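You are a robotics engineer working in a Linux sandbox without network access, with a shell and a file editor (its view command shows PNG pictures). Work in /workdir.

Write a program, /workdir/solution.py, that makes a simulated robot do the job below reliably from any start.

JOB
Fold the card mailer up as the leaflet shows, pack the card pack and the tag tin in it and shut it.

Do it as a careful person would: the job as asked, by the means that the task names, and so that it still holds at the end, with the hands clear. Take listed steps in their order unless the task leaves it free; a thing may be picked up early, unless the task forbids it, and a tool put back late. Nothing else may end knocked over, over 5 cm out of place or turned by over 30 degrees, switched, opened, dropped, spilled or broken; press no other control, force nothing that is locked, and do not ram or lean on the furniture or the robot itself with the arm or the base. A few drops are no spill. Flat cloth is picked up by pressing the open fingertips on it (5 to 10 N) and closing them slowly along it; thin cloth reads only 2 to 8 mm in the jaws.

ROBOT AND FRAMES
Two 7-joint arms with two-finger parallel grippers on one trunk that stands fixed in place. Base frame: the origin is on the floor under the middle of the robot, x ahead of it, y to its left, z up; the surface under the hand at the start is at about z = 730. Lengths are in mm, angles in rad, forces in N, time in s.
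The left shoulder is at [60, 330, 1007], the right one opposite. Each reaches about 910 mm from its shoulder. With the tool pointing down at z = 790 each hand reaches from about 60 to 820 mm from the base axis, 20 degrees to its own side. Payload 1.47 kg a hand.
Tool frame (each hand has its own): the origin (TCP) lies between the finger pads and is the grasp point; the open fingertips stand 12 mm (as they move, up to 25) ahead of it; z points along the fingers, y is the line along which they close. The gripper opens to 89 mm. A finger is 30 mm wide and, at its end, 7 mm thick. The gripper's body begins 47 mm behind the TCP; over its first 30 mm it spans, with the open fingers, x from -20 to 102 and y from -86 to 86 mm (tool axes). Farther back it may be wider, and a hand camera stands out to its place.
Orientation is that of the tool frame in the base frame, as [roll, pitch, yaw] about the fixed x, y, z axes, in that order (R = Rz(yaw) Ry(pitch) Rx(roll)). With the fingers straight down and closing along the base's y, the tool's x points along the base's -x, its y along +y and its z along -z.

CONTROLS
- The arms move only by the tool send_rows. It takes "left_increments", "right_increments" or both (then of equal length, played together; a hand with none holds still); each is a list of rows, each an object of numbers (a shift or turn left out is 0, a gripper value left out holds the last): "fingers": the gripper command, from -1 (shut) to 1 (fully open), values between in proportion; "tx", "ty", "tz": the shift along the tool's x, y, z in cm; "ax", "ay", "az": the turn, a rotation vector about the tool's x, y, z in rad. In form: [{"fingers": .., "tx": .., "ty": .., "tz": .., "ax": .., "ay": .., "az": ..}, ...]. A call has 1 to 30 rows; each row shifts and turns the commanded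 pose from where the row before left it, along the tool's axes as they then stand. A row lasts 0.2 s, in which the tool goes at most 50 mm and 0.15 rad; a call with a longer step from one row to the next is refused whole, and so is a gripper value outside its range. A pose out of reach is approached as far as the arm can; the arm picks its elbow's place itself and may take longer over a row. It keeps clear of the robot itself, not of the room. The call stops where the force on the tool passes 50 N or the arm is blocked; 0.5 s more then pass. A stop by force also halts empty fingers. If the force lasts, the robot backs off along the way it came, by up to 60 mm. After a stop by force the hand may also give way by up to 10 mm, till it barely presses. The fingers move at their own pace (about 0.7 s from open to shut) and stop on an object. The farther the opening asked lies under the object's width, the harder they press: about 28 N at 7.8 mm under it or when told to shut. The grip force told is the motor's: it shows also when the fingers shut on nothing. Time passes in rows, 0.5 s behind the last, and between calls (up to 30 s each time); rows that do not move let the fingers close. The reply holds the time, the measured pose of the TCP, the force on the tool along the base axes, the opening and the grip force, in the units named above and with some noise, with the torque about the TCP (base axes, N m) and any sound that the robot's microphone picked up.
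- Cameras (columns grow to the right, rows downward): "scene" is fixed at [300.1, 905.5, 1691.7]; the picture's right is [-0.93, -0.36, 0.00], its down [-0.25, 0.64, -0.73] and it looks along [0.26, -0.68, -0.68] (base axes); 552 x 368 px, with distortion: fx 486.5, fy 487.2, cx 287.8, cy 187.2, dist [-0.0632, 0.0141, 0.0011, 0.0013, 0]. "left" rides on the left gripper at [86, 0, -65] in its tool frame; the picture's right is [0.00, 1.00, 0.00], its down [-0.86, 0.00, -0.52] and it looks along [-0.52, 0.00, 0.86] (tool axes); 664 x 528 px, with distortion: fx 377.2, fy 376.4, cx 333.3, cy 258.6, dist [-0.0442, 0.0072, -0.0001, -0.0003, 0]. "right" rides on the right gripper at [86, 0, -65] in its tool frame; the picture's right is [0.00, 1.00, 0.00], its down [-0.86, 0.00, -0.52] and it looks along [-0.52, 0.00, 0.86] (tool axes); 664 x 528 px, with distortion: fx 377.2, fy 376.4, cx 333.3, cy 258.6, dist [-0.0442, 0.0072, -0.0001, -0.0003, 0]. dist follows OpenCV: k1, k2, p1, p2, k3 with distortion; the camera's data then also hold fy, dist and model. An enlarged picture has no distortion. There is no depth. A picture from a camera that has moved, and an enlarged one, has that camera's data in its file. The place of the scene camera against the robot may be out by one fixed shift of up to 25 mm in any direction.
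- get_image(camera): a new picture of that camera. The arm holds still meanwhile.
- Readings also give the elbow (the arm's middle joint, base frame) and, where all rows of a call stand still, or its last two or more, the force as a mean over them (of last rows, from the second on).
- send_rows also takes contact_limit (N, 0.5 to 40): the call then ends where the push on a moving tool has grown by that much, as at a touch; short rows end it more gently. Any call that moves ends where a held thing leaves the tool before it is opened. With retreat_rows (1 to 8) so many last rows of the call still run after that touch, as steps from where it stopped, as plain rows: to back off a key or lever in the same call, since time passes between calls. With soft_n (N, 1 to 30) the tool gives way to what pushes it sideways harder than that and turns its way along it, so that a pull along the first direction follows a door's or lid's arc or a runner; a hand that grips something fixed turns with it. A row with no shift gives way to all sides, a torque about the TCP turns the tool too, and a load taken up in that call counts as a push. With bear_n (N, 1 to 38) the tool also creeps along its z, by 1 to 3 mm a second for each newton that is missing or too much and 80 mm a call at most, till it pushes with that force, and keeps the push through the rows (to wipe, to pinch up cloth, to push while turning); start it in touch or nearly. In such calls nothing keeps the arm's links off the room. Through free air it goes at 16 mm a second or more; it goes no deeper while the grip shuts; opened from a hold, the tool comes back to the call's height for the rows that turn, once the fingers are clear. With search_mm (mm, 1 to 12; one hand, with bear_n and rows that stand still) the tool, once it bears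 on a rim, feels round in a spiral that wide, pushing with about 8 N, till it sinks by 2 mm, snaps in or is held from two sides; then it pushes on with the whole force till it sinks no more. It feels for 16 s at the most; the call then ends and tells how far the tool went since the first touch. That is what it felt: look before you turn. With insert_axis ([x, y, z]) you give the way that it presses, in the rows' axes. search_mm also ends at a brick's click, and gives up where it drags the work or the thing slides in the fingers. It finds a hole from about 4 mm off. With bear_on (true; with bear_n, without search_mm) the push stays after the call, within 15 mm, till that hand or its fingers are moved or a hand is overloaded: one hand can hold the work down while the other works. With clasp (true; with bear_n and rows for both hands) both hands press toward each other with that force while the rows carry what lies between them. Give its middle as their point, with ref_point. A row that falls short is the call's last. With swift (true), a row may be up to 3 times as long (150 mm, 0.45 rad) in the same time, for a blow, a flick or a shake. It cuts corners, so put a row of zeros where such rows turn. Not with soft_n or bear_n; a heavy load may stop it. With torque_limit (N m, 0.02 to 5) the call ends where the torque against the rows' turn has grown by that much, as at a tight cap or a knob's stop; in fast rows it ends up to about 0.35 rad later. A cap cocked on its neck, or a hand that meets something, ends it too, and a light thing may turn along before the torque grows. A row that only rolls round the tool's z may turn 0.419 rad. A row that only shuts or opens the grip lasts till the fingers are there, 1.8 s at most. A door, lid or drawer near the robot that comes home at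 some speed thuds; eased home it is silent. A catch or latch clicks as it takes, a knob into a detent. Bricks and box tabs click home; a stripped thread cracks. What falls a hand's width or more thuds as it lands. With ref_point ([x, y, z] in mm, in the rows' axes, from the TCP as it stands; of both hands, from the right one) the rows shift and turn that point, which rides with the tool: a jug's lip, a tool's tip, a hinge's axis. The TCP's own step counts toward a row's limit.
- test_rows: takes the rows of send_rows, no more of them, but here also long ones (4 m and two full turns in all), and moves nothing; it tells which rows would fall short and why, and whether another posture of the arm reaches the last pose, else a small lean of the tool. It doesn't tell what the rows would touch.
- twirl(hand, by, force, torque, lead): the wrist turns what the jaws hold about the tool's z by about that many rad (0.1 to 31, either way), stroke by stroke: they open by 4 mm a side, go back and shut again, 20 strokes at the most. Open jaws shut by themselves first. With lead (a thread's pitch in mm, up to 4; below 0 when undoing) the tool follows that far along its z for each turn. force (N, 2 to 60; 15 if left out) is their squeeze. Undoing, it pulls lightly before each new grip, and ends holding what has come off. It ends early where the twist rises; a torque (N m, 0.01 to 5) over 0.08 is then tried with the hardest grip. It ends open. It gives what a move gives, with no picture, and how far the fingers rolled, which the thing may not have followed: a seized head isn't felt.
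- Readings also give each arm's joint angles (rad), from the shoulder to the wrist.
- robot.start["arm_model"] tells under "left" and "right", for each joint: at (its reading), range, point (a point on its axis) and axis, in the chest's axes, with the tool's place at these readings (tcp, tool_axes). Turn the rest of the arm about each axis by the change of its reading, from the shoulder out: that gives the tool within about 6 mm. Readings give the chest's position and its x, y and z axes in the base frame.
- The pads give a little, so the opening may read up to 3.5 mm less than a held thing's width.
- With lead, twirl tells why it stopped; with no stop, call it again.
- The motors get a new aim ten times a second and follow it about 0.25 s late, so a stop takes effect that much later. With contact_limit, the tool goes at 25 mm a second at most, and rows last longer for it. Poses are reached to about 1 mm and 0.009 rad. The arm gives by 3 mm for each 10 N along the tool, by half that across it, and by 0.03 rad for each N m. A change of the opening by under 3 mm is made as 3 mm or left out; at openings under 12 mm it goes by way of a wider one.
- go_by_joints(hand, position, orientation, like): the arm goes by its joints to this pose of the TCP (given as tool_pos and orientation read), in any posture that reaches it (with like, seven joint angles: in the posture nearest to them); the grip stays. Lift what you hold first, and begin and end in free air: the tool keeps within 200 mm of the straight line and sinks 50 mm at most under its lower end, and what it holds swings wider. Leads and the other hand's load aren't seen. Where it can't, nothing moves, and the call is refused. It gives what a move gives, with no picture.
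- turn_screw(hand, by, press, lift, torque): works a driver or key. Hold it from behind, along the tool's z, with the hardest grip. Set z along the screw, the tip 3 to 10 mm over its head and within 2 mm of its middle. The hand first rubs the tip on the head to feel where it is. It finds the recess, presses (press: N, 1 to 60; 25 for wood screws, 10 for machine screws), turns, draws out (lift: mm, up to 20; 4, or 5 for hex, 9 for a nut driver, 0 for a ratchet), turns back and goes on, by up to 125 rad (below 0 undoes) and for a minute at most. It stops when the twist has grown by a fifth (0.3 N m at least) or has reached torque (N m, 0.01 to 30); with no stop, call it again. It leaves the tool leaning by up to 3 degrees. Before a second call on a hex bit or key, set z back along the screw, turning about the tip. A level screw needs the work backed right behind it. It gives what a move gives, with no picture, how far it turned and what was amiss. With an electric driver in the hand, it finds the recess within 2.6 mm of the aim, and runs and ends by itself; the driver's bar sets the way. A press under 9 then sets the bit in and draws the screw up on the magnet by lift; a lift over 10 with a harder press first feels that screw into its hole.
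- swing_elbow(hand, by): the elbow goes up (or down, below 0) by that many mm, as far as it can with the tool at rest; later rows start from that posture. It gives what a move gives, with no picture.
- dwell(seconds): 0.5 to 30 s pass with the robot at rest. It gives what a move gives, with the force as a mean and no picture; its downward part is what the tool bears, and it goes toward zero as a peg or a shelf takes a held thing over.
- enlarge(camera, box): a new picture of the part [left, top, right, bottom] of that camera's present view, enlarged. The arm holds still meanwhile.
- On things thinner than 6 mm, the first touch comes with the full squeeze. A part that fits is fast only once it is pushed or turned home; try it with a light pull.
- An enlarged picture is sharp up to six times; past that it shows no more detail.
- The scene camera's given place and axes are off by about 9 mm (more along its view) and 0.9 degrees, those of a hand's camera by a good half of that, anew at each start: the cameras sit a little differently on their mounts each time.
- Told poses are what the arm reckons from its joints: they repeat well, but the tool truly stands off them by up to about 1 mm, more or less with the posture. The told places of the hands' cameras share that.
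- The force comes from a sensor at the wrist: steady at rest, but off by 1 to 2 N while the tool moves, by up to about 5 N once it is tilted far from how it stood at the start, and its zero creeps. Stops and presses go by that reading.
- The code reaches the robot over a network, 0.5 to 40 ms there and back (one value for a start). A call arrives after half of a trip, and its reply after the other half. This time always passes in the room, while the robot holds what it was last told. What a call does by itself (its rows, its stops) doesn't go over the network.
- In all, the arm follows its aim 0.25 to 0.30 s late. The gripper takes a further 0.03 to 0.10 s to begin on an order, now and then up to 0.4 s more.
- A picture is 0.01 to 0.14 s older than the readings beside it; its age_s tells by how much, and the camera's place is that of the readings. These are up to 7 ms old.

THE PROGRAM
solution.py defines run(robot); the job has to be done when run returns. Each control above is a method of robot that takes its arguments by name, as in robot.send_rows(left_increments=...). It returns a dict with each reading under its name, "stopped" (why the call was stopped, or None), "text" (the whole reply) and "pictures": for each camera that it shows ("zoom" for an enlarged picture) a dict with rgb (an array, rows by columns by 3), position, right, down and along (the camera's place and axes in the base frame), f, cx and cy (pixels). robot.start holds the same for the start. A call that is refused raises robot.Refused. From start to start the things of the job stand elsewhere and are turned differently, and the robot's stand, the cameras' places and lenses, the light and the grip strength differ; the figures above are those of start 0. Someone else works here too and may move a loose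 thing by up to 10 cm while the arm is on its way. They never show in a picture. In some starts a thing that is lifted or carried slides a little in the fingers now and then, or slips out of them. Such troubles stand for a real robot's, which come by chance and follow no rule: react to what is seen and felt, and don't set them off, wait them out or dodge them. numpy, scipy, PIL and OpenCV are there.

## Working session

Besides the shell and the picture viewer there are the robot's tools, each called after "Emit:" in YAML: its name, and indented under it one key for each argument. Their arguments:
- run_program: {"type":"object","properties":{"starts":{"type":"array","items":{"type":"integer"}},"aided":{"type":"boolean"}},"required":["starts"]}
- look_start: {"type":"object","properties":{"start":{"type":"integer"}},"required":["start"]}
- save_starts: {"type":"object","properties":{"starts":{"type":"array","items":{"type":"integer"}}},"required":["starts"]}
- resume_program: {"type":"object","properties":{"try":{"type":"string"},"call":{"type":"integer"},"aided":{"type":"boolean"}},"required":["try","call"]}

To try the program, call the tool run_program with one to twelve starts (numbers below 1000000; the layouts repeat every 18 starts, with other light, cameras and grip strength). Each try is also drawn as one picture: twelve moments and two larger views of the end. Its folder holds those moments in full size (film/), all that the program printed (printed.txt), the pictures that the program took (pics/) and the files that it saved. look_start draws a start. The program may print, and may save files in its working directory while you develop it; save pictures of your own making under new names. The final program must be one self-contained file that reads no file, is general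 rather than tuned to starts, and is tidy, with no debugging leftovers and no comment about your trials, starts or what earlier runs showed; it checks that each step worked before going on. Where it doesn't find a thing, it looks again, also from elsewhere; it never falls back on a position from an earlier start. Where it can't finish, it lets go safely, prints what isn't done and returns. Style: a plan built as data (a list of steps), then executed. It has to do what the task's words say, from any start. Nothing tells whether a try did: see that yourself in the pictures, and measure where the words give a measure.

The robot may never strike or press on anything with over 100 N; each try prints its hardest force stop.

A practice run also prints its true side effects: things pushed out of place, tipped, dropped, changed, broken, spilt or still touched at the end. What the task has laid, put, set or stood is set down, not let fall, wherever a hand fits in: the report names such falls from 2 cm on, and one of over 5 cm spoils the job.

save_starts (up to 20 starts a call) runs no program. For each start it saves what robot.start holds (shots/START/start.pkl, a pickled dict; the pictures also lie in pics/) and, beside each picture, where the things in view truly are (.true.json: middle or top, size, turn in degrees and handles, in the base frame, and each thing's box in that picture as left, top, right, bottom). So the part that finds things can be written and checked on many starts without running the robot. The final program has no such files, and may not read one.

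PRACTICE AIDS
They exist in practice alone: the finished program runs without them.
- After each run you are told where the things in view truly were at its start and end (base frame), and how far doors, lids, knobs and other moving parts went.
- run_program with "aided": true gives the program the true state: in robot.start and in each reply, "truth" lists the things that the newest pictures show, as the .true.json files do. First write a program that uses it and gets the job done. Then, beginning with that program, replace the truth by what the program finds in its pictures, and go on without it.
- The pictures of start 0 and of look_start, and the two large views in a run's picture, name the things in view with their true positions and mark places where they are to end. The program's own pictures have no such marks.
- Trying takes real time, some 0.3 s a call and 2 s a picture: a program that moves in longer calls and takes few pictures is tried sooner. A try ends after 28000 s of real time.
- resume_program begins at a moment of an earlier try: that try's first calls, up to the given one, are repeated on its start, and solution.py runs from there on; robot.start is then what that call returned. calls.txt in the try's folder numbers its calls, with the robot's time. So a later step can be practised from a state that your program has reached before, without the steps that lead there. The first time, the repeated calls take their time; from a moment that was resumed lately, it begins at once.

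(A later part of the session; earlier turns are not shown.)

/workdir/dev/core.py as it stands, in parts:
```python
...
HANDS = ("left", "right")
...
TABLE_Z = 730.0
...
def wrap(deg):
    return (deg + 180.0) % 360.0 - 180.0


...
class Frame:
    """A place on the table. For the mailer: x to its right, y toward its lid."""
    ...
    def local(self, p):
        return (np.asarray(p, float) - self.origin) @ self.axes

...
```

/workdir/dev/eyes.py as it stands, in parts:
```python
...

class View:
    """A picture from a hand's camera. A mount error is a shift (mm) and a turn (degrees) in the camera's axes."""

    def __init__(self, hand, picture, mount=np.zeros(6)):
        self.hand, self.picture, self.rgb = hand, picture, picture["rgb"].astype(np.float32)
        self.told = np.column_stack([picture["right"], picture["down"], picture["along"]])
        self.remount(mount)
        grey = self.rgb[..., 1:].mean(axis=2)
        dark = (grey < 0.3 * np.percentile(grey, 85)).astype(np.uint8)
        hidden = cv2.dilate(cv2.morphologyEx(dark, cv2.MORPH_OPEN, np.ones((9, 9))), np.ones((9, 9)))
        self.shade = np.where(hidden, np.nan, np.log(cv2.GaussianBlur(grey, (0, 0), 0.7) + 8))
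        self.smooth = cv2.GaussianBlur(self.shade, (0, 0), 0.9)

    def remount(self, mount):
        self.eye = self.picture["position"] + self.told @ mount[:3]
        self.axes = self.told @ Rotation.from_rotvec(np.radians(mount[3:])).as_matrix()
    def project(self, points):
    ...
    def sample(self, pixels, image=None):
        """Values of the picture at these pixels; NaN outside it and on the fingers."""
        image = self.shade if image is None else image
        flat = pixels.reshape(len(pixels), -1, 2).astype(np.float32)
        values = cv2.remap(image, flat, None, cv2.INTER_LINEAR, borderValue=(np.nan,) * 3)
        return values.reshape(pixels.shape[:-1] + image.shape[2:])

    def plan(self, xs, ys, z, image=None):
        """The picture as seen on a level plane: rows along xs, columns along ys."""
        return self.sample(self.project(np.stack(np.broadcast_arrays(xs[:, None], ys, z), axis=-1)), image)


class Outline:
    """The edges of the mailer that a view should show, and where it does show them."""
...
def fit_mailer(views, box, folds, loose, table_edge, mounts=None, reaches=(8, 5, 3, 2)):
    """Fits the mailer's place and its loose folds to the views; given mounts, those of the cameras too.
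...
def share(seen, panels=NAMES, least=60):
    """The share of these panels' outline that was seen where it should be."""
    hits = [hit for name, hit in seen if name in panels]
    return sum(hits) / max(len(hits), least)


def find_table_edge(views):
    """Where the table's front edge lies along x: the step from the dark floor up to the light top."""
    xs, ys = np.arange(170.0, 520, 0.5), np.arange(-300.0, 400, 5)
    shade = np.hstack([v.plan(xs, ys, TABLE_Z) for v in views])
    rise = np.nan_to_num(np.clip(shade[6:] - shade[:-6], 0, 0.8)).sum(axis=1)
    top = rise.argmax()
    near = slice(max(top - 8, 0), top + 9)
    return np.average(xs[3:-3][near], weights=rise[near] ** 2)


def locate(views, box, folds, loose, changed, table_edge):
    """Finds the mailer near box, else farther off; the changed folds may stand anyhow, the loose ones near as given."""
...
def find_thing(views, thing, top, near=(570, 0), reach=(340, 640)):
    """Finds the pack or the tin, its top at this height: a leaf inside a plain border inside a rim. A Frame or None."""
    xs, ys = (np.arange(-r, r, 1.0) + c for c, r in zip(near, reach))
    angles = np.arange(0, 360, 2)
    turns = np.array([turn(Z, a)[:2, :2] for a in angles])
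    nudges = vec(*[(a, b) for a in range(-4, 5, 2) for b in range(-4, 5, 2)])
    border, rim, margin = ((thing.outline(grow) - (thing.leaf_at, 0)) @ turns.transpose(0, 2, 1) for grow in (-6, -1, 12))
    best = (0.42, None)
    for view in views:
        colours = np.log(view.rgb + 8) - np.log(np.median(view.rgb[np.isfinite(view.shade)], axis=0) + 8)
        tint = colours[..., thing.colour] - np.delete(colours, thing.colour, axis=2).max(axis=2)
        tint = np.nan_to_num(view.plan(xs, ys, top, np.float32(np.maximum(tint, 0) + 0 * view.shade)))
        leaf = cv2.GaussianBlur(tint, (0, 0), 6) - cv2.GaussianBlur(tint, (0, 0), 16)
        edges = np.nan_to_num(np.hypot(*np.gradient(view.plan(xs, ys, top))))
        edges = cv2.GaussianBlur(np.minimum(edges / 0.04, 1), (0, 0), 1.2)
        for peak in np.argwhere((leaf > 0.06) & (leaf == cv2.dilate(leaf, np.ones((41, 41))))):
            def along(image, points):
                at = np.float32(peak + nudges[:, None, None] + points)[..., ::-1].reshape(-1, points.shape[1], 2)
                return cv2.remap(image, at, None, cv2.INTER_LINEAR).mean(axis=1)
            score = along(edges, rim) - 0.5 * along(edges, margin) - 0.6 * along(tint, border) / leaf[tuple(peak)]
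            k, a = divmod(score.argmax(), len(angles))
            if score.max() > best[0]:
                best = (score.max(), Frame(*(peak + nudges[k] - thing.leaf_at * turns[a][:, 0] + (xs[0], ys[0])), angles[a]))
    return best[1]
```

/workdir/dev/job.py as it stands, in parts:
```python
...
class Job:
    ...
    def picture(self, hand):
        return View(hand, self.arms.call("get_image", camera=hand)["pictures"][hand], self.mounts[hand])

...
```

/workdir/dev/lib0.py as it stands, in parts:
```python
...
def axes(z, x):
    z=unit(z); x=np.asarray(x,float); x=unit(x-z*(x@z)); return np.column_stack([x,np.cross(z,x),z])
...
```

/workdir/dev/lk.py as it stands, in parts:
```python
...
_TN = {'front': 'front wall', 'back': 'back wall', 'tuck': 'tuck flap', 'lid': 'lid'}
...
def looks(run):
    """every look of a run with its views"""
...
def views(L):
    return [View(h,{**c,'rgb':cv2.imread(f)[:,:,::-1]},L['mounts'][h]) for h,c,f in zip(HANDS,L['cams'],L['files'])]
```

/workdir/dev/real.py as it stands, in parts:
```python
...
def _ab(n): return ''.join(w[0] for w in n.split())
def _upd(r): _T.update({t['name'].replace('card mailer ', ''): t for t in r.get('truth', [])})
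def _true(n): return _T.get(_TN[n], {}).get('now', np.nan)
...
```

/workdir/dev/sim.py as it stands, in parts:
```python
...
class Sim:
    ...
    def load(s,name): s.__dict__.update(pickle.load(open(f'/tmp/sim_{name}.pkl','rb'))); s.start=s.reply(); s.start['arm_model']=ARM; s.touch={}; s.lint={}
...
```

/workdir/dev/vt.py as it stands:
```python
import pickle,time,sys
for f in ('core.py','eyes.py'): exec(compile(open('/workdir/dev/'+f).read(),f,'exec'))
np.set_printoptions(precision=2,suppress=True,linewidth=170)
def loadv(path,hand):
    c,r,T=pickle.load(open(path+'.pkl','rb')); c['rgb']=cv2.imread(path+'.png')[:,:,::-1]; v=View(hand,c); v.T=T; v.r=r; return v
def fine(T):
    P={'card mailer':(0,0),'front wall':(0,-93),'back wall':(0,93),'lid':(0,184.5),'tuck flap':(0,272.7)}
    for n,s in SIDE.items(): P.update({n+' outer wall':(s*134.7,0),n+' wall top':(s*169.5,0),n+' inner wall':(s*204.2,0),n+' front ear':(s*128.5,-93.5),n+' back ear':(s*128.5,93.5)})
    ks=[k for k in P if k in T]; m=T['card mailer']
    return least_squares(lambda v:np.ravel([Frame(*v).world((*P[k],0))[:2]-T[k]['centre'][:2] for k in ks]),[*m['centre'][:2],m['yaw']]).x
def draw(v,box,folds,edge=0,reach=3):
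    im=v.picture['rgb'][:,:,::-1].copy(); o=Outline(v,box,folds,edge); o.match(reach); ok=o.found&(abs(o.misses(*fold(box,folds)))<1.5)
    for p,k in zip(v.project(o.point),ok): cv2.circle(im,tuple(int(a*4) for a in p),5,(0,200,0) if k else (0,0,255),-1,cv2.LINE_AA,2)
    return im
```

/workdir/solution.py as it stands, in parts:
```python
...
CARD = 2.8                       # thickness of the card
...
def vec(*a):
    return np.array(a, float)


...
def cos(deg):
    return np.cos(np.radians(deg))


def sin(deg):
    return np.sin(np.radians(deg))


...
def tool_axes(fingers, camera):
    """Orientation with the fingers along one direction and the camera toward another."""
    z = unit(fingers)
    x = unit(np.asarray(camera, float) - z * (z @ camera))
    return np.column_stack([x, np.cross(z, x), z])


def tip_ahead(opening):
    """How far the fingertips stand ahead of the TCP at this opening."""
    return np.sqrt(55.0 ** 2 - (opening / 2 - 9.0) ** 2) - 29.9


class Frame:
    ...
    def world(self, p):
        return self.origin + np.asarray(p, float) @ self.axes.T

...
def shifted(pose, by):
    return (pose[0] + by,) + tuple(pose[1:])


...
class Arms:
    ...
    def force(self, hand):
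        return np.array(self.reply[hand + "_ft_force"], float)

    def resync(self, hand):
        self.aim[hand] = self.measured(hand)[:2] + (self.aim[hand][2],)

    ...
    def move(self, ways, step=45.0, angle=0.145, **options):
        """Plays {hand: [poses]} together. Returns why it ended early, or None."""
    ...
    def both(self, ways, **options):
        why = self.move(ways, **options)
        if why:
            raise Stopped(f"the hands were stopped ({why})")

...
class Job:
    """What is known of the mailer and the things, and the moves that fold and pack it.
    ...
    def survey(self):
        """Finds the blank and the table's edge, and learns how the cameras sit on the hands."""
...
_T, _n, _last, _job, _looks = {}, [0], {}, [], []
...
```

View /tmp/o.png

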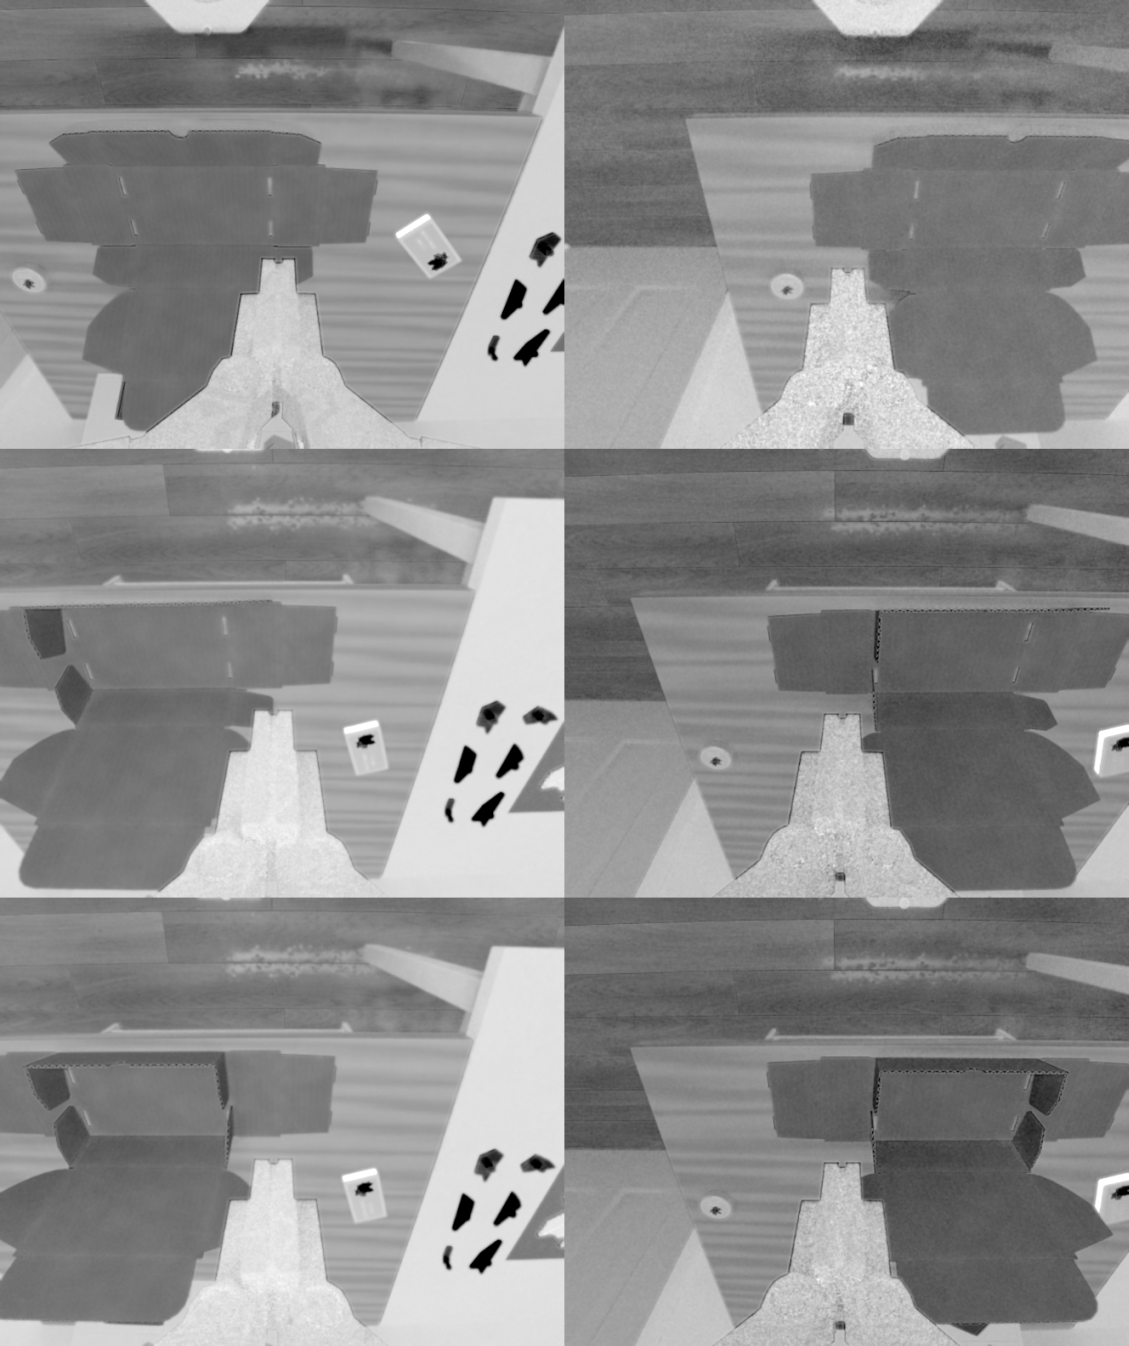

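```bash
cd /workdir; dev/lg 032_start12 232 310 | cut -c1-130; echo; dev/lg 033 251 400| cut -c1-130 | tail -32; echo; dev/lg 034 251 400| cut -c1-130 | tail -60; tail -22 runs/034_start12/solution.py
```

```text
233 hold_front:950 gl d=0,1,0 lJ4! 
237 hold_front:955 sl fw=90 
238 right_back:966 gr r3,0,1 
239 right_back:966 gr r3,0,0 
240 right_back:967 sr r3,-1,-1 
241 right_back:968 sr bw=86 r3,-1,0 
242 right_back:969 sr r3,0,0 
243 let_go:958 sl fw=82 r3,0,0 
244 let_go:959 sl r3,0,0 
245 look:725 sl r3,-1,0 lJ5! 
246 look:725 sl r3,-1,0 lJ5! 
247 look:725 gl r3,-1,0 
LOOK 251 476,-24,-90 d=1,1,0 s0.94 bw=84/85 fw=69/82 rfe=80/88
254 hold_front:951 sl d=1,1,0 bw=84 lJ7! 
255 hold_front:952 sl d=1,1,0 fw=68 lJ7! 
256 hold_front:955 sl d=1,1,-1 fw=90 bw=82 
257 fold_side:999 gr d=2,1,-1 
258 fold_side:1000 sr d=2,1,-1 
259 fold_side:1003 sl d=0,1,0 t9 fw=83 low=4 
260 fold_side:1004 sr d=0,1,0 t9 
261 fold_side:1005 sl d=1,2,0 fw=90 low=1 row=10 riw=5 rwt=5 l0,-1,4 r3,0,0 
262 fold_side:1006 sr d=1,2,0 row=88 rbe=89 l0,0,5 r2,-2,0 
263 fold_side:1007 sr d=6,0,-1 bw=84 row=73 riw=84 rwt=32 rbe=94 l6,0,5 r-10,3,20 rw40.1 
264 fold_side:1010 sr d=7,0,-1 row=70 riw=87 rwt=31 rbe=86 l7,1,3 r-15,1,19 rw32.9 
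265 fold_side:1011 sr d=7,0,-1 l7,0,4 r-15,1,19 rw32.9 
266 fold_side:1014 sr d=7,-2,-1 bw=86 row=68 riw=74 rwt=43 l6,-1,4 r-5,4,15 rw43.9 
267 fold_side:1010 sr d=8,-2,-2 row=66 riw=71 rwt=46 l7,-1,4 r-9,3,12 rw37.7 
268 fold_side:1011 sr d=8,-3,-2 l7,-1,4 r-9,1,14 rw35.3 
269 fold_side:1014 sr d=7,-3,-2 row=62 riw=60 rwt=57 l5,-2,5 r1,0,11 rw44.9 
270 fold_side:1010 sr d=7,-3,-2 row=56 l6,-2,4 r-2,1,9 rw36.0 
271 fold_side:1011 sr d=7,-3,-2 l5,-2,5 r-1,1,8 rw35.5 
272 fold_side:1014 sr d=5,-2,-2 l2,-2,5 r4,-2,12 
273 fold_side:1010 sr d=4,-2,-1 row=51 rwt=60 rbe=84 l2,-3,6 r1,1,3 
274 fold_side:1011 sr d=4,-2,-1 row=48 l1,-3,7 r2,2,4 rw30.5 
275 fold_side:1014 sr d=4,-2,-1 riw=62 rwt=58 l1,-2,5 r3,-2,12 
276 fold_side:1010 sr d=4,-2,-1 l1,-2,5 r0,0,3 
277 fold_side:1011 sr d=3,-2,-1 rw30.5 stopped in row 1 (right hand): the held thing left the tool; the comma 
278 fold_side:1011 sr d=3,-2,-1 r1,-2,6 rw30.5 
279 fold_side:1014 sr d=3,-2,-1 rwt=60 r1,-2,13 
280 fold_side:1010 sr d=3,-2,-1 bw=87 row=46 riw=58 rwt=62 r1,-3,10 
281 fold_side:1011 sr d=3,-2,-1 r3,-2,8 rw30.0 
282 fold_side:1014 sr d=3,-2,-1 riw=61 rwt=60 r3,-4,14 
283 fold_side:1010 sr d=3,-2,-1 riw=63 rwt=58 rbe=91 r0,-1,5 
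284 fold_side:1011 sr d=3,-2,-1 rbe=88 r2,-1,5 rw30.5 
285 fold_side:1014 sr d=3,-2,-1 rbe=84 r3,-1,11 
286 fold_side:1010 sr d=3,-1,-1 rbe=92 r1,-2,2 
287 fold_side:1011 sr d=3,-1,-1 rbe=86 r2,-1,2 rw30.5 
288 fold_side:1014 sr d=3,-1,-1 rbe=84 r3,-2,12 
289 fold_side:1016 sr d=3,-1,-1 riw=46 rwt=37 
290 fold_side:1017 sr d=3,-1,-1 rw30.5 
291 fold_side:1018 sr d=3,-1,-1 bw=84 rw30.5 
292 fold_side:1018 sr d=3,-1,-1 rw30.5 
293 fold_side:1018 sr d=3,-1,-1 rw30.5 
294 fold_side:1018 sr d=3,-1,-1 row=43 riw=49 rwt=39 rw30.5 
295 fold_side:1018 sr d=3,-1,-1 row=40 riw=52 rwt=41 rw30.5 
296 fold_side:1018 sr d=3,-1,-1 row=38 riw=54 rwt=43 rw30.5 
297 fold_side:1018 sr d=3,-1,-1 row=36 riw=56 rwt=45 rw30.5 
298 fold_side:1018 sr d=3,-1,-1 row=34 riw=59 rwt=47 rw30.5 
299 fold_side:1019 sr d=3,-1,-1 bw=83 riw=46 rwt=37 rw30.5 
300 fold_side:1020 sl d=3,-1,-1 t2 fw=88 rw30.5 
301 let_go:958 sl d=3,-1,-1 fw=82 rw30.5 
302 let_go:959 sl d=3,-1,-1 row=38 rw30.5 
303 look:725 sl d=3,-1,-1 rw30.5 
304 look:725 sl d=3,-1,-1 rw30.5 
305 look:725 gl d=3,-1,-1 rw30.5 
306 look:725 sr d=3,-1,-1 rw30.5 
307 look:725 gr d=3,-1,-1 rw30.5 
308 look:725 gr d=3,-1,-1 rw30.5 
309 see:705 gl d=3,-1,-1 rw30.5 
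310 see:705 gr d=3,-1,-1 rw30.5 
LOOK 310 474,-25,-91 d=2,1,0 s0.61 row=32/38 l=-7/0 llw=-12/0


252 hold_front:950 sl d=1,1,0 fw=82 lfe=88 lbe=85 rlw=15 rfe=88 rbe=86 ack=[652,276,739]t0 tin=[661,-371,739]t0 
253 hold_front:950 gl d=1,1,0 bw=85 
254 hold_front:951 sl d=1,1,0 fw=80 lJ7! 
255 hold_front:952 sl d=1,-1,0 fw=69 lJ7! 
256 hold_front:955 sl d=1,-1,-1 fw=90 bw=82 
259 fold_side:1003 sl t9 fw=84 low=4 
260 fold_side:1004 sr t9 
261 fold_side:1005 sl d=1,1,0 fw=90 low=1 row=10 riw=5 rwt=5 l-1,-2,7 r3,0,-1 
262 fold_side:1006 sr d=1,1,0 l-1,-2,7 r3,0,-1 
263 fold_side:1006 sr d=2,1,0 row=14 riw=8 rwt=8 l-1,-1,7 r3,0,-1 
264 fold_side:1006 sr d=2,1,0 row=22 l0,0,6 r3,-1,-1 
265 fold_side:1006 sr d=2,1,0 row=30 l0,-1,7 r3,0,-2 
266 fold_side:1006 sr d=2,1,0 row=39 l1,1,5 r3,-1,0 
267 fold_side:1006 sr d=2,1,0 row=48 l0,0,6 r3,-1,0 
268 fold_side:1006 sr d=2,1,0 row=57 riw=6 rwt=6 l-1,-1,8 r2,0,-1 
269 fold_side:1006 sr d=2,1,0 row=65 l0,0,7 r2,-1,0 
270 fold_side:1006 sr d=2,1,0 row=72 l0,0,6 r2,-1,0 
271 fold_side:1006 sr d=2,1,0 bw=80 row=80 l1,1,5 
272 fold_side:1006 sr d=2,1,0 row=88 rbe=89 l0,0,6 
273 fold_side:1007 sr d=2,1,0 rwt=5 l0,0,7 
274 fold_side:1007 sr d=2,1,0 row=90 rfe=90 l-1,-1,8 
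275 fold_side:1007 sr d=1,2,0 riw=8 rwt=10 l0,0,6 r3,-1,0 
276 fold_side:1007 sr d=1,2,0 riw=12 rwt=15 l0,0,6 r3,-2,0 
277 fold_side:1007 sr d=1,2,0 rwt=22 l0,0,5 r3,-2,1 
278 fold_side:1007 sr d=1,2,0 rwt=30 l0,0,6 
279 fold_side:1007 sr d=1,2,0 rwt=37 rbe=91 l-1,-1,7 
280 fold_side:1007 sr d=1,2,0 rwt=46 l-1,0,6 
281 fold_side:1007 sr d=1,2,0 rwt=53 l-1,-1,8 
282 fold_side:1007 sr d=1,2,0 rwt=61 rbe=93 l0,0,6 
283 fold_side:1007 sr d=1,2,0 rwt=67 l0,0,6 r1,-2,2 
284 fold_side:1007 sr d=1,2,0 riw=15 rwt=72 l-1,0,6 r1,-2,2 
285 fold_side:1007 sr d=1,2,0 bw=82 riw=18 rwt=76 rbe=95 l-1,0,6 r3,-2,4 
286 fold_side:1007 sr d=1,2,0 riw=21 rwt=79 rfe=94 l-1,0,6 r4,-1,5 
287 fold_side:1007 sr d=1,2,0 riw=27 rfe=97 l-1,0,6 r5,-2,6 
288 fold_side:1007 sr d=1,2,0 riw=35 rwt=81 rfe=94 stopped in row 1 (right hand): the held thing left the tool; the comma 
289 fold_side:1007 sr d=0,1,-1 rfe=90 l-2,-1,2 
290 fold_side:1007 sr d=1,2,0 bw=84 riw=42 rwt=85 stopped in row 1 (right hand): the held thing left the tool; the comma 
291 fold_side:1007 sr d=1,2,0 
292 fold_side:1007 sr d=0,2,0 riw=45 rwt=88 rbe=94 r2,-1,3 
293 fold_side:1007 sr d=0,2,0 riw=50 rwt=90 r2,0,4 
294 fold_side:1007 sr d=0,2,0 riw=57 rwt=92 r2,-1,4 
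295 fold_side:1010 sr d=1,2,0 riw=66 rbe=91 
    J.arms.aim = {h: opened(J.arms.aim[h], 0.0) for h in HANDS}
    return J
def chunk(names, n=2):
    """log the moves made from these methods in pieces of n poses"""
    go0 = Arms.go
    def go(self, hand, *poses, **o):
        if _sys._getframe(1).f_code.co_name in names and len(poses) > 5:
            for i in range(0, len(poses), n): go0(self, hand, *poses[i:i + n], **o)
        else: return go0(self, hand, *poses, **o)
    Arms.go = go
RESUME = [{'n': 251, 'mounts': {'left': (5.894139332929233, 3.5594628305782705, 12.865986824939954, -0.5787778937454653, 0.04566518712585573, 0.5717419701762348), 'right': (1.3193289918002555, 3.3232864552757393, 3.6946295641852274, 0.13945739526111137, -0.3079388154515823, 0.1778783632934553)}, 'edge': 399.1540795830481, 'got': ((476.40686512228245, -24.36286698533639, -90.46867574773803), {'front': 69.0, 'back': 84.0, 'lid': 1.0897311377696008, 'tuck': -1.0988151239492425, 'right front ear': 80.47123236774748, 'right back ear': 86.7560010370389, 'right wing': 16.02228952064244, 'right outer': 0.0, 'right top': 0.0, 'right inner': 0.0, 'left front ear': 85.72083658420127, 'left back ear': 87.12678347833715, 'left wing': 0.9870839797721309, 'left outer': 0.0, 'left top': 0.0, 'left inner': 0.0}), 'places': {'card pack': (649.7764129073788, 273.7254248593737, 198.0), 'tag tin': (654.9358222275241, -373.42884956125386, 320.0)}}]
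def run(robot):
    job = resume(robot, None, 251)
    try:
        for step in PLAN[9:10]: carry_out(job, step)
    except Unfinished as x: print('UNFINISHED', step.text, x)
chunk(['fold_side'],1); TRIES=1
_g=Arms.grip
def _grip(self,h,o):
    if h=='right' and o==0 and _n[0]>270: raise Unfinished('stop')
    _g(self,h,o)
Arms.grip=_grip
```

```bash
cd /workdir; ls shots/3 shots/3/pics; ls runs/019_start10 | head -30; ls runs/017_start6 | head; cat > /tmp/a3.py <<'E'
from lk import *
import pickle
for s in range(18):
    st=pickle.load(open(f'shots/{s}/start.pkl','rb')); line=f'{s}'
    for h in HANDS:
        T={t['name'].replace('card mailer ',''):t for t in json.load(open(f'shots/{s}/pics/000_{h}.true.json'))} if 1 else 0
        if 'card mailer' not in T: continue
        v=View(h,st['pictures'][h]); b=Frame(*fine(T))
        b,_,seen=fit_mailer([v],b,{},[],0,{'left':np.zeros(6),'right':np.zeros(6)},(14,8,5,3))
        o=Outline(v,b,{},420)
        L=np.log(cv2.GaussianBlur(v.rgb,(0,0),0.7)+8)
        d=v.sample(v.project(np.stack([o.point+4*o.away,o.point-4*o.away])),L); d=d[0]-d[1]; ok=np.isfinite(v.sample(v.project(np.stack([o.point+4*o.away,o.point-4*o.away]))).sum(0)); d=d[ok]
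        if len(d)<20: continue
        c=d[:,2]-d[:,0]; g=d[:,1:].mean(1)
        line+=f' | lum {np.percentile(g,[10,50])} chr {np.percentile(c,[10,50])}'
    print(line)
E
dev/r /tmp/a3.py
```

```text
shots/3:
pics
start.pkl

shots/3/pics:
000_left.json
000_left.png
000_left.true.json
000_right.json
000_right.png
000_right.true.json
000_scene.json
000_scene.png
000_scene.true.json
calls.txt
film
film.png
pics
printed.txt
s0left.pkl
s0left.png
s0right.pkl
s0right.png
s1left.pkl
s1left.png
s1right.pkl
s1right.png
solution.py
calls.txt
film
film.png
g20.pkl
g20.png
g89.pkl
g89.png
gx.pkl
gx.png
picsTraceback (most recent call last):
  File "/tmp/a3.py", line 6, in <module>
    T={t['name'].replace('card mailer ',''):t for t in json.load(open(f'shots/{s}/pics/000_{h}.true.json'))} if 1 else 0
       ~^^^^^^^^
TypeError: string indices must be integers, not 'str'
```

```bash
cd /workdir; python3 -c "
import json;d=json.load(open('shots/3/pics/000_left.true.json'));print(type(d),list(d)[:5]); k=list(d)[0]; print(str(d[k])[:300])"; sed -i "s/json.load(open(f'shots\/{s}\/pics\/000_{h}.true.json'))}/[x for x in json.load(open(f'shots\/{s}\/pics\/000_{h}.true.json')).values() if isinstance(x,list) and x and isinstance(x[0],dict)][0]}/" /tmp/a3.py; dev/r /tmp/a3.py
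```

```text
<class 'dict'> ['time_s', 'things']
0.0
0 | lum [0.23 0.3 ] chr [0.13 0.17] | lum [0.24 0.3 ] chr [0.12 0.16]
1 | lum [0.24 0.3 ] chr [0.12 0.16] | lum [0.22 0.3 ] chr [0.12 0.16]
2 | lum [0.22 0.29] chr [0.12 0.16] | lum [0.21 0.27] chr [0.12 0.16]
3 | lum [0.19 0.26] chr [0.11 0.14] | lum [0.19 0.27] chr [0.11 0.15]
4 | lum [0.21 0.28] chr [0.12 0.15] | lum [0.2  0.27] chr [0.12 0.14]
5 | lum [0.21 0.28] chr [0.11 0.15]
6 | lum [0.21 0.28] chr [0.12 0.16] | lum [0.17 0.26] chr [0.12 0.17]
7 | lum [0.23 0.28] chr [0.11 0.15] | lum [0.21 0.28] chr [0.12 0.16]
8 | lum [0.23 0.29] chr [0.12 0.16] | lum [0.2  0.28] chr [0.12 0.16]
9 | lum [0.23 0.29] chr [0.11 0.15] | lum [0.24 0.29] chr [0.12 0.15]
10 | lum [0.25 0.31] chr [0.13 0.17] | lum [0.24 0.3 ] chr [0.12 0.16]
11 | lum [0.27 0.32] chr [0.1  0.15] | lum [0.21 0.3 ] chr [0.11 0.17]
12 | lum [0.18 0.28] chr [0.11 0.16]
13 | lum [0.19 0.31] chr [0.13 0.18] | lum [0.19 0.28] chr [0.12 0.16]
14 | lum [0.22 0.29] chr [0.13 0.17] | lum [0.23 0.29] chr [0.13 0.16]
15 | lum [0.21 0.3 ] chr [0.13 0.17]
16 | lum [0.22 0.29] chr [0.11 0.15]
17 | lum [0.23 0.3 ] chr [0.12 0.16] | lum [0.23 0.3 ] chr [0.13 0.16]
```

```bash
cd /workdir; python3 - <<'E'
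import re
s=open('dev/eyes.py').read()
s=s.replace('''    """A picture from a hand's camera. A mount error is a shift (mm) and a turn (degrees) in the camera's axes."""
''','''    """A picture from a hand's camera. A mount error is a shift (mm) and a turn (degrees) in the camera's axes.

    shade is its brightness; tone is its blue against its red, which is low on card and is not changed by shadows."""
''')
s=s.replace('''        self.smooth = cv2.GaussianBlur(self.shade, (0, 0), 0.9)
''','''        self.smooth = cv2.GaussianBlur(self.shade, (0, 0), 0.9)
        colours = np.log(cv2.GaussianBlur(self.rgb, (0, 0), TB) + 8)
        self.tone = TK * (colours[..., 2] - colours[..., 0]) + TL * self.shade
''')
s=s.replace('image = self.shade if image is None else image','image = self.tone if image is None else image')
s=s.replace('v.plan(xs, ys, TABLE_Z) for','v.plan(xs, ys, TABLE_Z, v.shade) for').replace('np.gradient(view.plan(xs, ys, top))','np.gradient(view.plan(xs, ys, top, view.shade))')
s=s.replace('class View:','TB, TK, TL = 0.9, 1.8, 0.0\nclass View:')
open('dev/eyes.py','w').write(s)
E
cat > /tmp/a4.py <<'E'
import lk,vt
from lk import *
ab=lambda n:''.join(w[0] for w in _TN[n].split())
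from lk import _TN
sel={'032_start7':(16,52,77,102,141,180),'032_start12':(22,49,74,106,137,162,185,208,231,251)}
for P in [tuple(map(float,a.split(','))) for a in sys.argv[1:]]:
  vt.TB,vt.TK,vt.TL=P; print(P)
  for run,ns in sel.items():
    for L in looks(run):
        if L['n'] not in ns: continue
        vs=views(L); f0={**L['folds']}
        if run=='032_start7': f0.update({'left front ear':0,'front':0})
        if L['n']==251: f0.update({'right outer':0,'right top':0,'right inner':0})
        b,f,seen=locate(vs,Frame(*L['box']),f0,L['loose'],L['changed'],L['edge'])
        m=L['T']['card mailer']; d=b.local(m['centre'])
        names=list(L['changed'])+[n for n in L['loose'] if n not in L['changed'] and abs(f[n]-L['true'][n])>4]
        print(' ',L['n'],f"{d[0]:.1f},{d[1]:.1f},{wrap(m['yaw']-b.yaw):.1f} s{share(seen):.2f}",*[f"{ab(n)}={f[n]:.0f}/{L['true'][n]:.0f}" for n in names])
E
time dev/r /tmp/a4.py 0.9,1.8,0 0.9,1.5,0.15
```

```text
(0.9, 1.8, 0.0)
  16 -0.3,2.1,-0.9 s1.00
  52 -0.7,1.6,-0.1 s0.99
  77 -0.5,0.2,-0.6 s0.91 bw=53/53
  102 -0.5,-0.7,-0.7 s0.95 fw=32/33
  141 -0.5,-0.4,-0.8 s0.94 fw=33/33
  180 -0.5,-0.4,-0.6 s0.94 fw=35/34
  22 -1.3,1.8,-0.0 s0.99
  49 0.4,0.2,0.0 s0.88 bw=51/51
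  74 0.1,1.0,0.6 s0.89 fw=35/33
  106 0.1,0.9,0.6 s0.93 bw=85/86
  137 0.2,0.5,-0.0 s0.95 fw=84/82
  162 -0.3,0.5,-0.1 s0.98 rbe=88/86
  185 -0.2,0.6,0.7 s0.98 rfe=88/88
  208 0.2,0.9,-0.1 s0.98 lbe=86/85
  231 0.1,0.9,0.1 s0.99 lfe=83/88 rfe=81/88
  251 0.4,0.4,0.5 s0.96 bw=84/85 fw=69/82 rfe=80/88
(0.9, 1.5, 0.15)
  16 -0.3,2.1,-0.9 s1.00
  52 -0.7,1.6,-0.1 s0.99
  77 -0.6,0.2,-0.6 s0.91 bw=53/53
  102 -0.5,-0.7,-0.7 s0.95 fw=32/33
  141 -0.5,-0.4,-0.8 s0.93 fw=33/33
  180 -0.5,-0.4,-0.6 s0.93 fw=34/34
  22 -1.3,1.8,-0.0 s0.99
  49 0.4,0.3,0.0 s0.86 bw=51/51
  74 0.0,1.0,0.6 s0.88 fw=35/33
  106 0.1,0.9,0.6 s0.90 bw=85/86
  137 0.3,0.5,-0.0 s0.95 fw=84/82
  162 -0.3,0.6,-0.1 s0.97 rbe=88/86
  185 -0.2,0.6,0.7 s0.97 rfe=87/88 fw=79/70
  208 0.3,1.0,-0.1 s0.98 lbe=86/85
  231 0.0,0.9,0.1 s0.98 lfe=86/88 rfe=81/88
  251 0.5,0.5,0.5 s0.95 bw=84/85 fw=69/82 rfe=80/88
real	0m26.152s
user	0m26.134s
sys	0m0.105s
```

```bash
cd /workdir; dev/lg 032_start7 1 78 | cut -c1-140; head -3 runs/032_start7/printed.txt
```

```text
1 survey:680 gr ack=[486,425,739]t0 tin=[549,-181,739]t0 
5 survey:684 sl d=-6,7,-2 
6 survey:684 gl d=-6,7,-2 
7 survey:684 sr d=-6,7,-2 
8 survey:684 gr d=-6,7,-2 
9 survey:685 gl d=-6,7,-2 
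10 survey:685 gr d=-6,7,-2 
12 drag:759 slr d=-1,1,-1 l0,-2,3 r1,0,4 
13 drag:760 slr d=2,-21,8 l-2,4,8 r1,0,9 
14 drag:764 slr d=-4,30,-13 
15 see:705 gl d=-4,30,-13 
16 see:705 gr d=-4,30,-13 
LOOK 16 423,118,-109 d=-1,2,-1 s0.99 
17 drag:758 slr d=-1,2,-1 
18 drag:759 slr d=-1,2,-1 l1,-8,18 r6,-3,16 
19 drag:760 slr d=1,-15,6 l-2,3,8 r2,-1,9 
20 drag:764 slr d=-2,29,-13 
21 see:705 gl d=-2,29,-13 
22 see:705 gr d=-2,29,-13 
LOOK 22 406,122,-102 d=-1,2,-1 s0.99 
23 drag:758 slr d=-1,2,-1 
24 drag:759 slr d=-1,2,-1 l0,-7,18 r5,-3,14 
25 drag:760 slr d=1,-6,3 l-3,4,9 r0,-1,7 
26 drag:764 slr d=-2,21,-9 
27 see:705 gl d=-2,21,-9 
28 see:705 gr d=-2,21,-9 
LOOK 28 398,121,-98 d=-1,2,-1 s1.00 
29 drag:758 slr d=-1,2,-1 
30 drag:759 slr d=-1,2,-1 l-1,-7,18 r6,-3,14 
31 drag:760 slr d=0,-2,1 l-2,3,7 r0,-1,8 
32 drag:764 slr d=-2,17,-7 
33 see:705 gl d=-2,17,-7 
34 see:705 gr d=-2,17,-7 
LOOK 34 394,121,-96 d=-1,2,-1 s0.98 
35 drag:758 slr d=-1,2,-1 
36 drag:759 slr d=-1,2,-1 l-1,-6,16 r5,-4,14 
37 drag:760 slr d=-1,-4,1 l-1,4,8 r-1,-1,7 
38 drag:764 slr d=-2,11,-5 
39 see:705 gl d=-2,11,-5 
40 see:705 gr d=-2,11,-5 
LOOK 40 388,121,-94 d=-1,2,-1 s0.99 
41 drag:758 slr d=-1,2,-1 
42 drag:759 slr d=-1,2,-1 l-1,-7,19 r5,-4,14 
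43 drag:760 slr d=0,-1,1 l0,3,7 r-1,-1,7 
44 drag:764 slr d=-2,8,-3 
45 see:705 gl d=-2,8,-3 
46 see:705 gr d=-2,8,-3 
LOOK 46 385,121,-92 d=-1,2,-1 s0.98 
47 drag:758 slr d=-1,2,-1 
48 drag:759 slr d=-1,2,-1 l-1,-6,16 r4,-4,14 
49 drag:760 slr d=-1,0,-1 l-1,4,8 r0,-1,8 
50 drag:764 slr d=-2,6,-2 
51 see:705 gl d=-2,6,-2 
52 see:705 gr d=-2,6,-2 
LOOK 52 383,121,-92 d=-1,2,0 s0.98 
53 lift_back:798 gl d=-1,2,0 
54 lift_back:799 sr d=-1,2,0 
55 lift_back:799 gr d=-1,2,0 
56 lift_back:800 slr d=-1,2,0 
57 lift_back:801 sl d=-1,1,0 t6 fw=-4 l-1,-1,4 
58 lift_back:802 sr d=-1,1,0 t6 l0,-1,4 
59 lift_back:803 sl d=-1,2,-1 t4 fw=-1 lfe=2 
60 lift_back:804 sl d=-2,1,0 t4 rlw=2 
61 lift_back:805 sl d=-2,1,0 t4 
62 lift_back:805 sl d=-3,1,0 fw=1 bw=5 l=3 rlw=6 l-2,-2,9 
63 lift_back:805 sl d=-3,2,0 l-4,-5,24 
64 lift_back:805 sl d=-3,2,0 l-4,-6,31 
65 lift_back:805 sl d=-3,2,0 l-3,-3,30 
66 lift_back:805 sl d=-3,2,0 l-2,-3,32 
67 lift_back:806 sr d=-3,2,0 bw=72 rlw=11 l-2,-3,31 
68 lift_back:806 sr d=-3,2,0 bw=56 l=1 l-2,-3,32 
69 lift_back:807 sr d=-3,2,0 bw=53 l-2,-3,32 
70 lift_back:808 sl d=-3,1,0 
71 look:725 sl d=-3,1,0 
72 look:725 gl d=-3,1,0 
73 look:725 sr d=-3,1,0 
74 look:725 sr d=-3,1,0 
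75 look:725 gr d=-3,1,0 
76 see:705 gl d=-3,1,0 
77 see:705 gr d=-3,1,0 
LOOK 77 384,123,-91 d=-1,0,-1 s0.82 bw=53/53
  16 423,118,-109 d=-1,2,-1 s0.99 
  22 406,122,-102 d=-1,2,-1 s0.99 
  28 398,121,-98 d=-1,2,-1 s1.00 
```

```bash
cd /workdir; python3 - <<'E'
s=open('dev/eyes.py').read()
s=s.replace('TB, TK, TL = 0.9, 1.8, 0.0\n','')
s=s.replace('''cv2.GaussianBlur(self.rgb, (0, 0), TB) + 8)
        self.tone = TK * (colours[..., 2] - colours[..., 0]) + TL * self.shade''','''cv2.GaussianBlur(self.rgb, (0, 0), 0.9) + 8)
        self.tone = np.where(hidden, np.nan, 1.8 * (colours[..., 2] - colours[..., 0]))''')
open('dev/eyes.py','w').write(s)
E
dev/mk; cat >> solution.py <<'E'
def run(robot):
    J = Job(robot); arms = J.arms
    def true(): 
        P={'card mailer':(0,0),'lid':(0,184.5),'tuck flap':(0,272.7),'left inner wall':(-204.2,0),'right inner wall':(204.2,0)}
        m=_T['card mailer']; return Frame(*least_squares(lambda v:np.ravel([Frame(*v).world((*P[k],0))[:2]-_T[k]['centre'][:2] for k in P if k in _T]),[*m['centre'][:2],m['yaw']]).x)
    J.survey(); sg=-1
    for N,step,op,lean in ((8,14,0,0),(8,14,0,0),(3,14,0,0),(3,14,0,0),(18,14,0,0),(18,14,0,0),(8,3,0,0),(8,3,0,0),(8,14,50,0),(8,14,50,0),(8,14,50,12),(8,14,50,12)):
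        now=J.box; sp=sorted([vec(-135,0,CARD),vec(135,0,CARD)],key=lambda p:-now.world(p)[1]); 
        P={h:(now.world(p)+Z*(tip_ahead(op)-1+12*sin(lean)),tool_axes(-Z*cos(lean)-X*sin(lean),X),float(op)) for h,p in zip(HANDS,sp)}
        arms.both({h:[shifted(P[h],z*Z) for z in (20,8)] for h in HANDS}); arms.both({h:[P[h]] for h in HANDS},step=4)
        a=true(); arms.move({h:[P[h]]*2+[shifted(P[h],sg*50*X)] for h in HANDS},step=step,bear_n=N); b=true()
        print(N,step,op,lean,sg,np.round((b.origin-a.origin)[:2]*sg/50,2),round(b.yaw-a.yaw,1),[np.round(arms.force(h)).tolist() for h in HANDS])
        for h in HANDS: arms.resync(h)
        arms.both({h:[shifted(arms.aim[h],20*Z)] for h in HANDS}); J.box=b; sg=-sg
E
```

```text
(no output)
```

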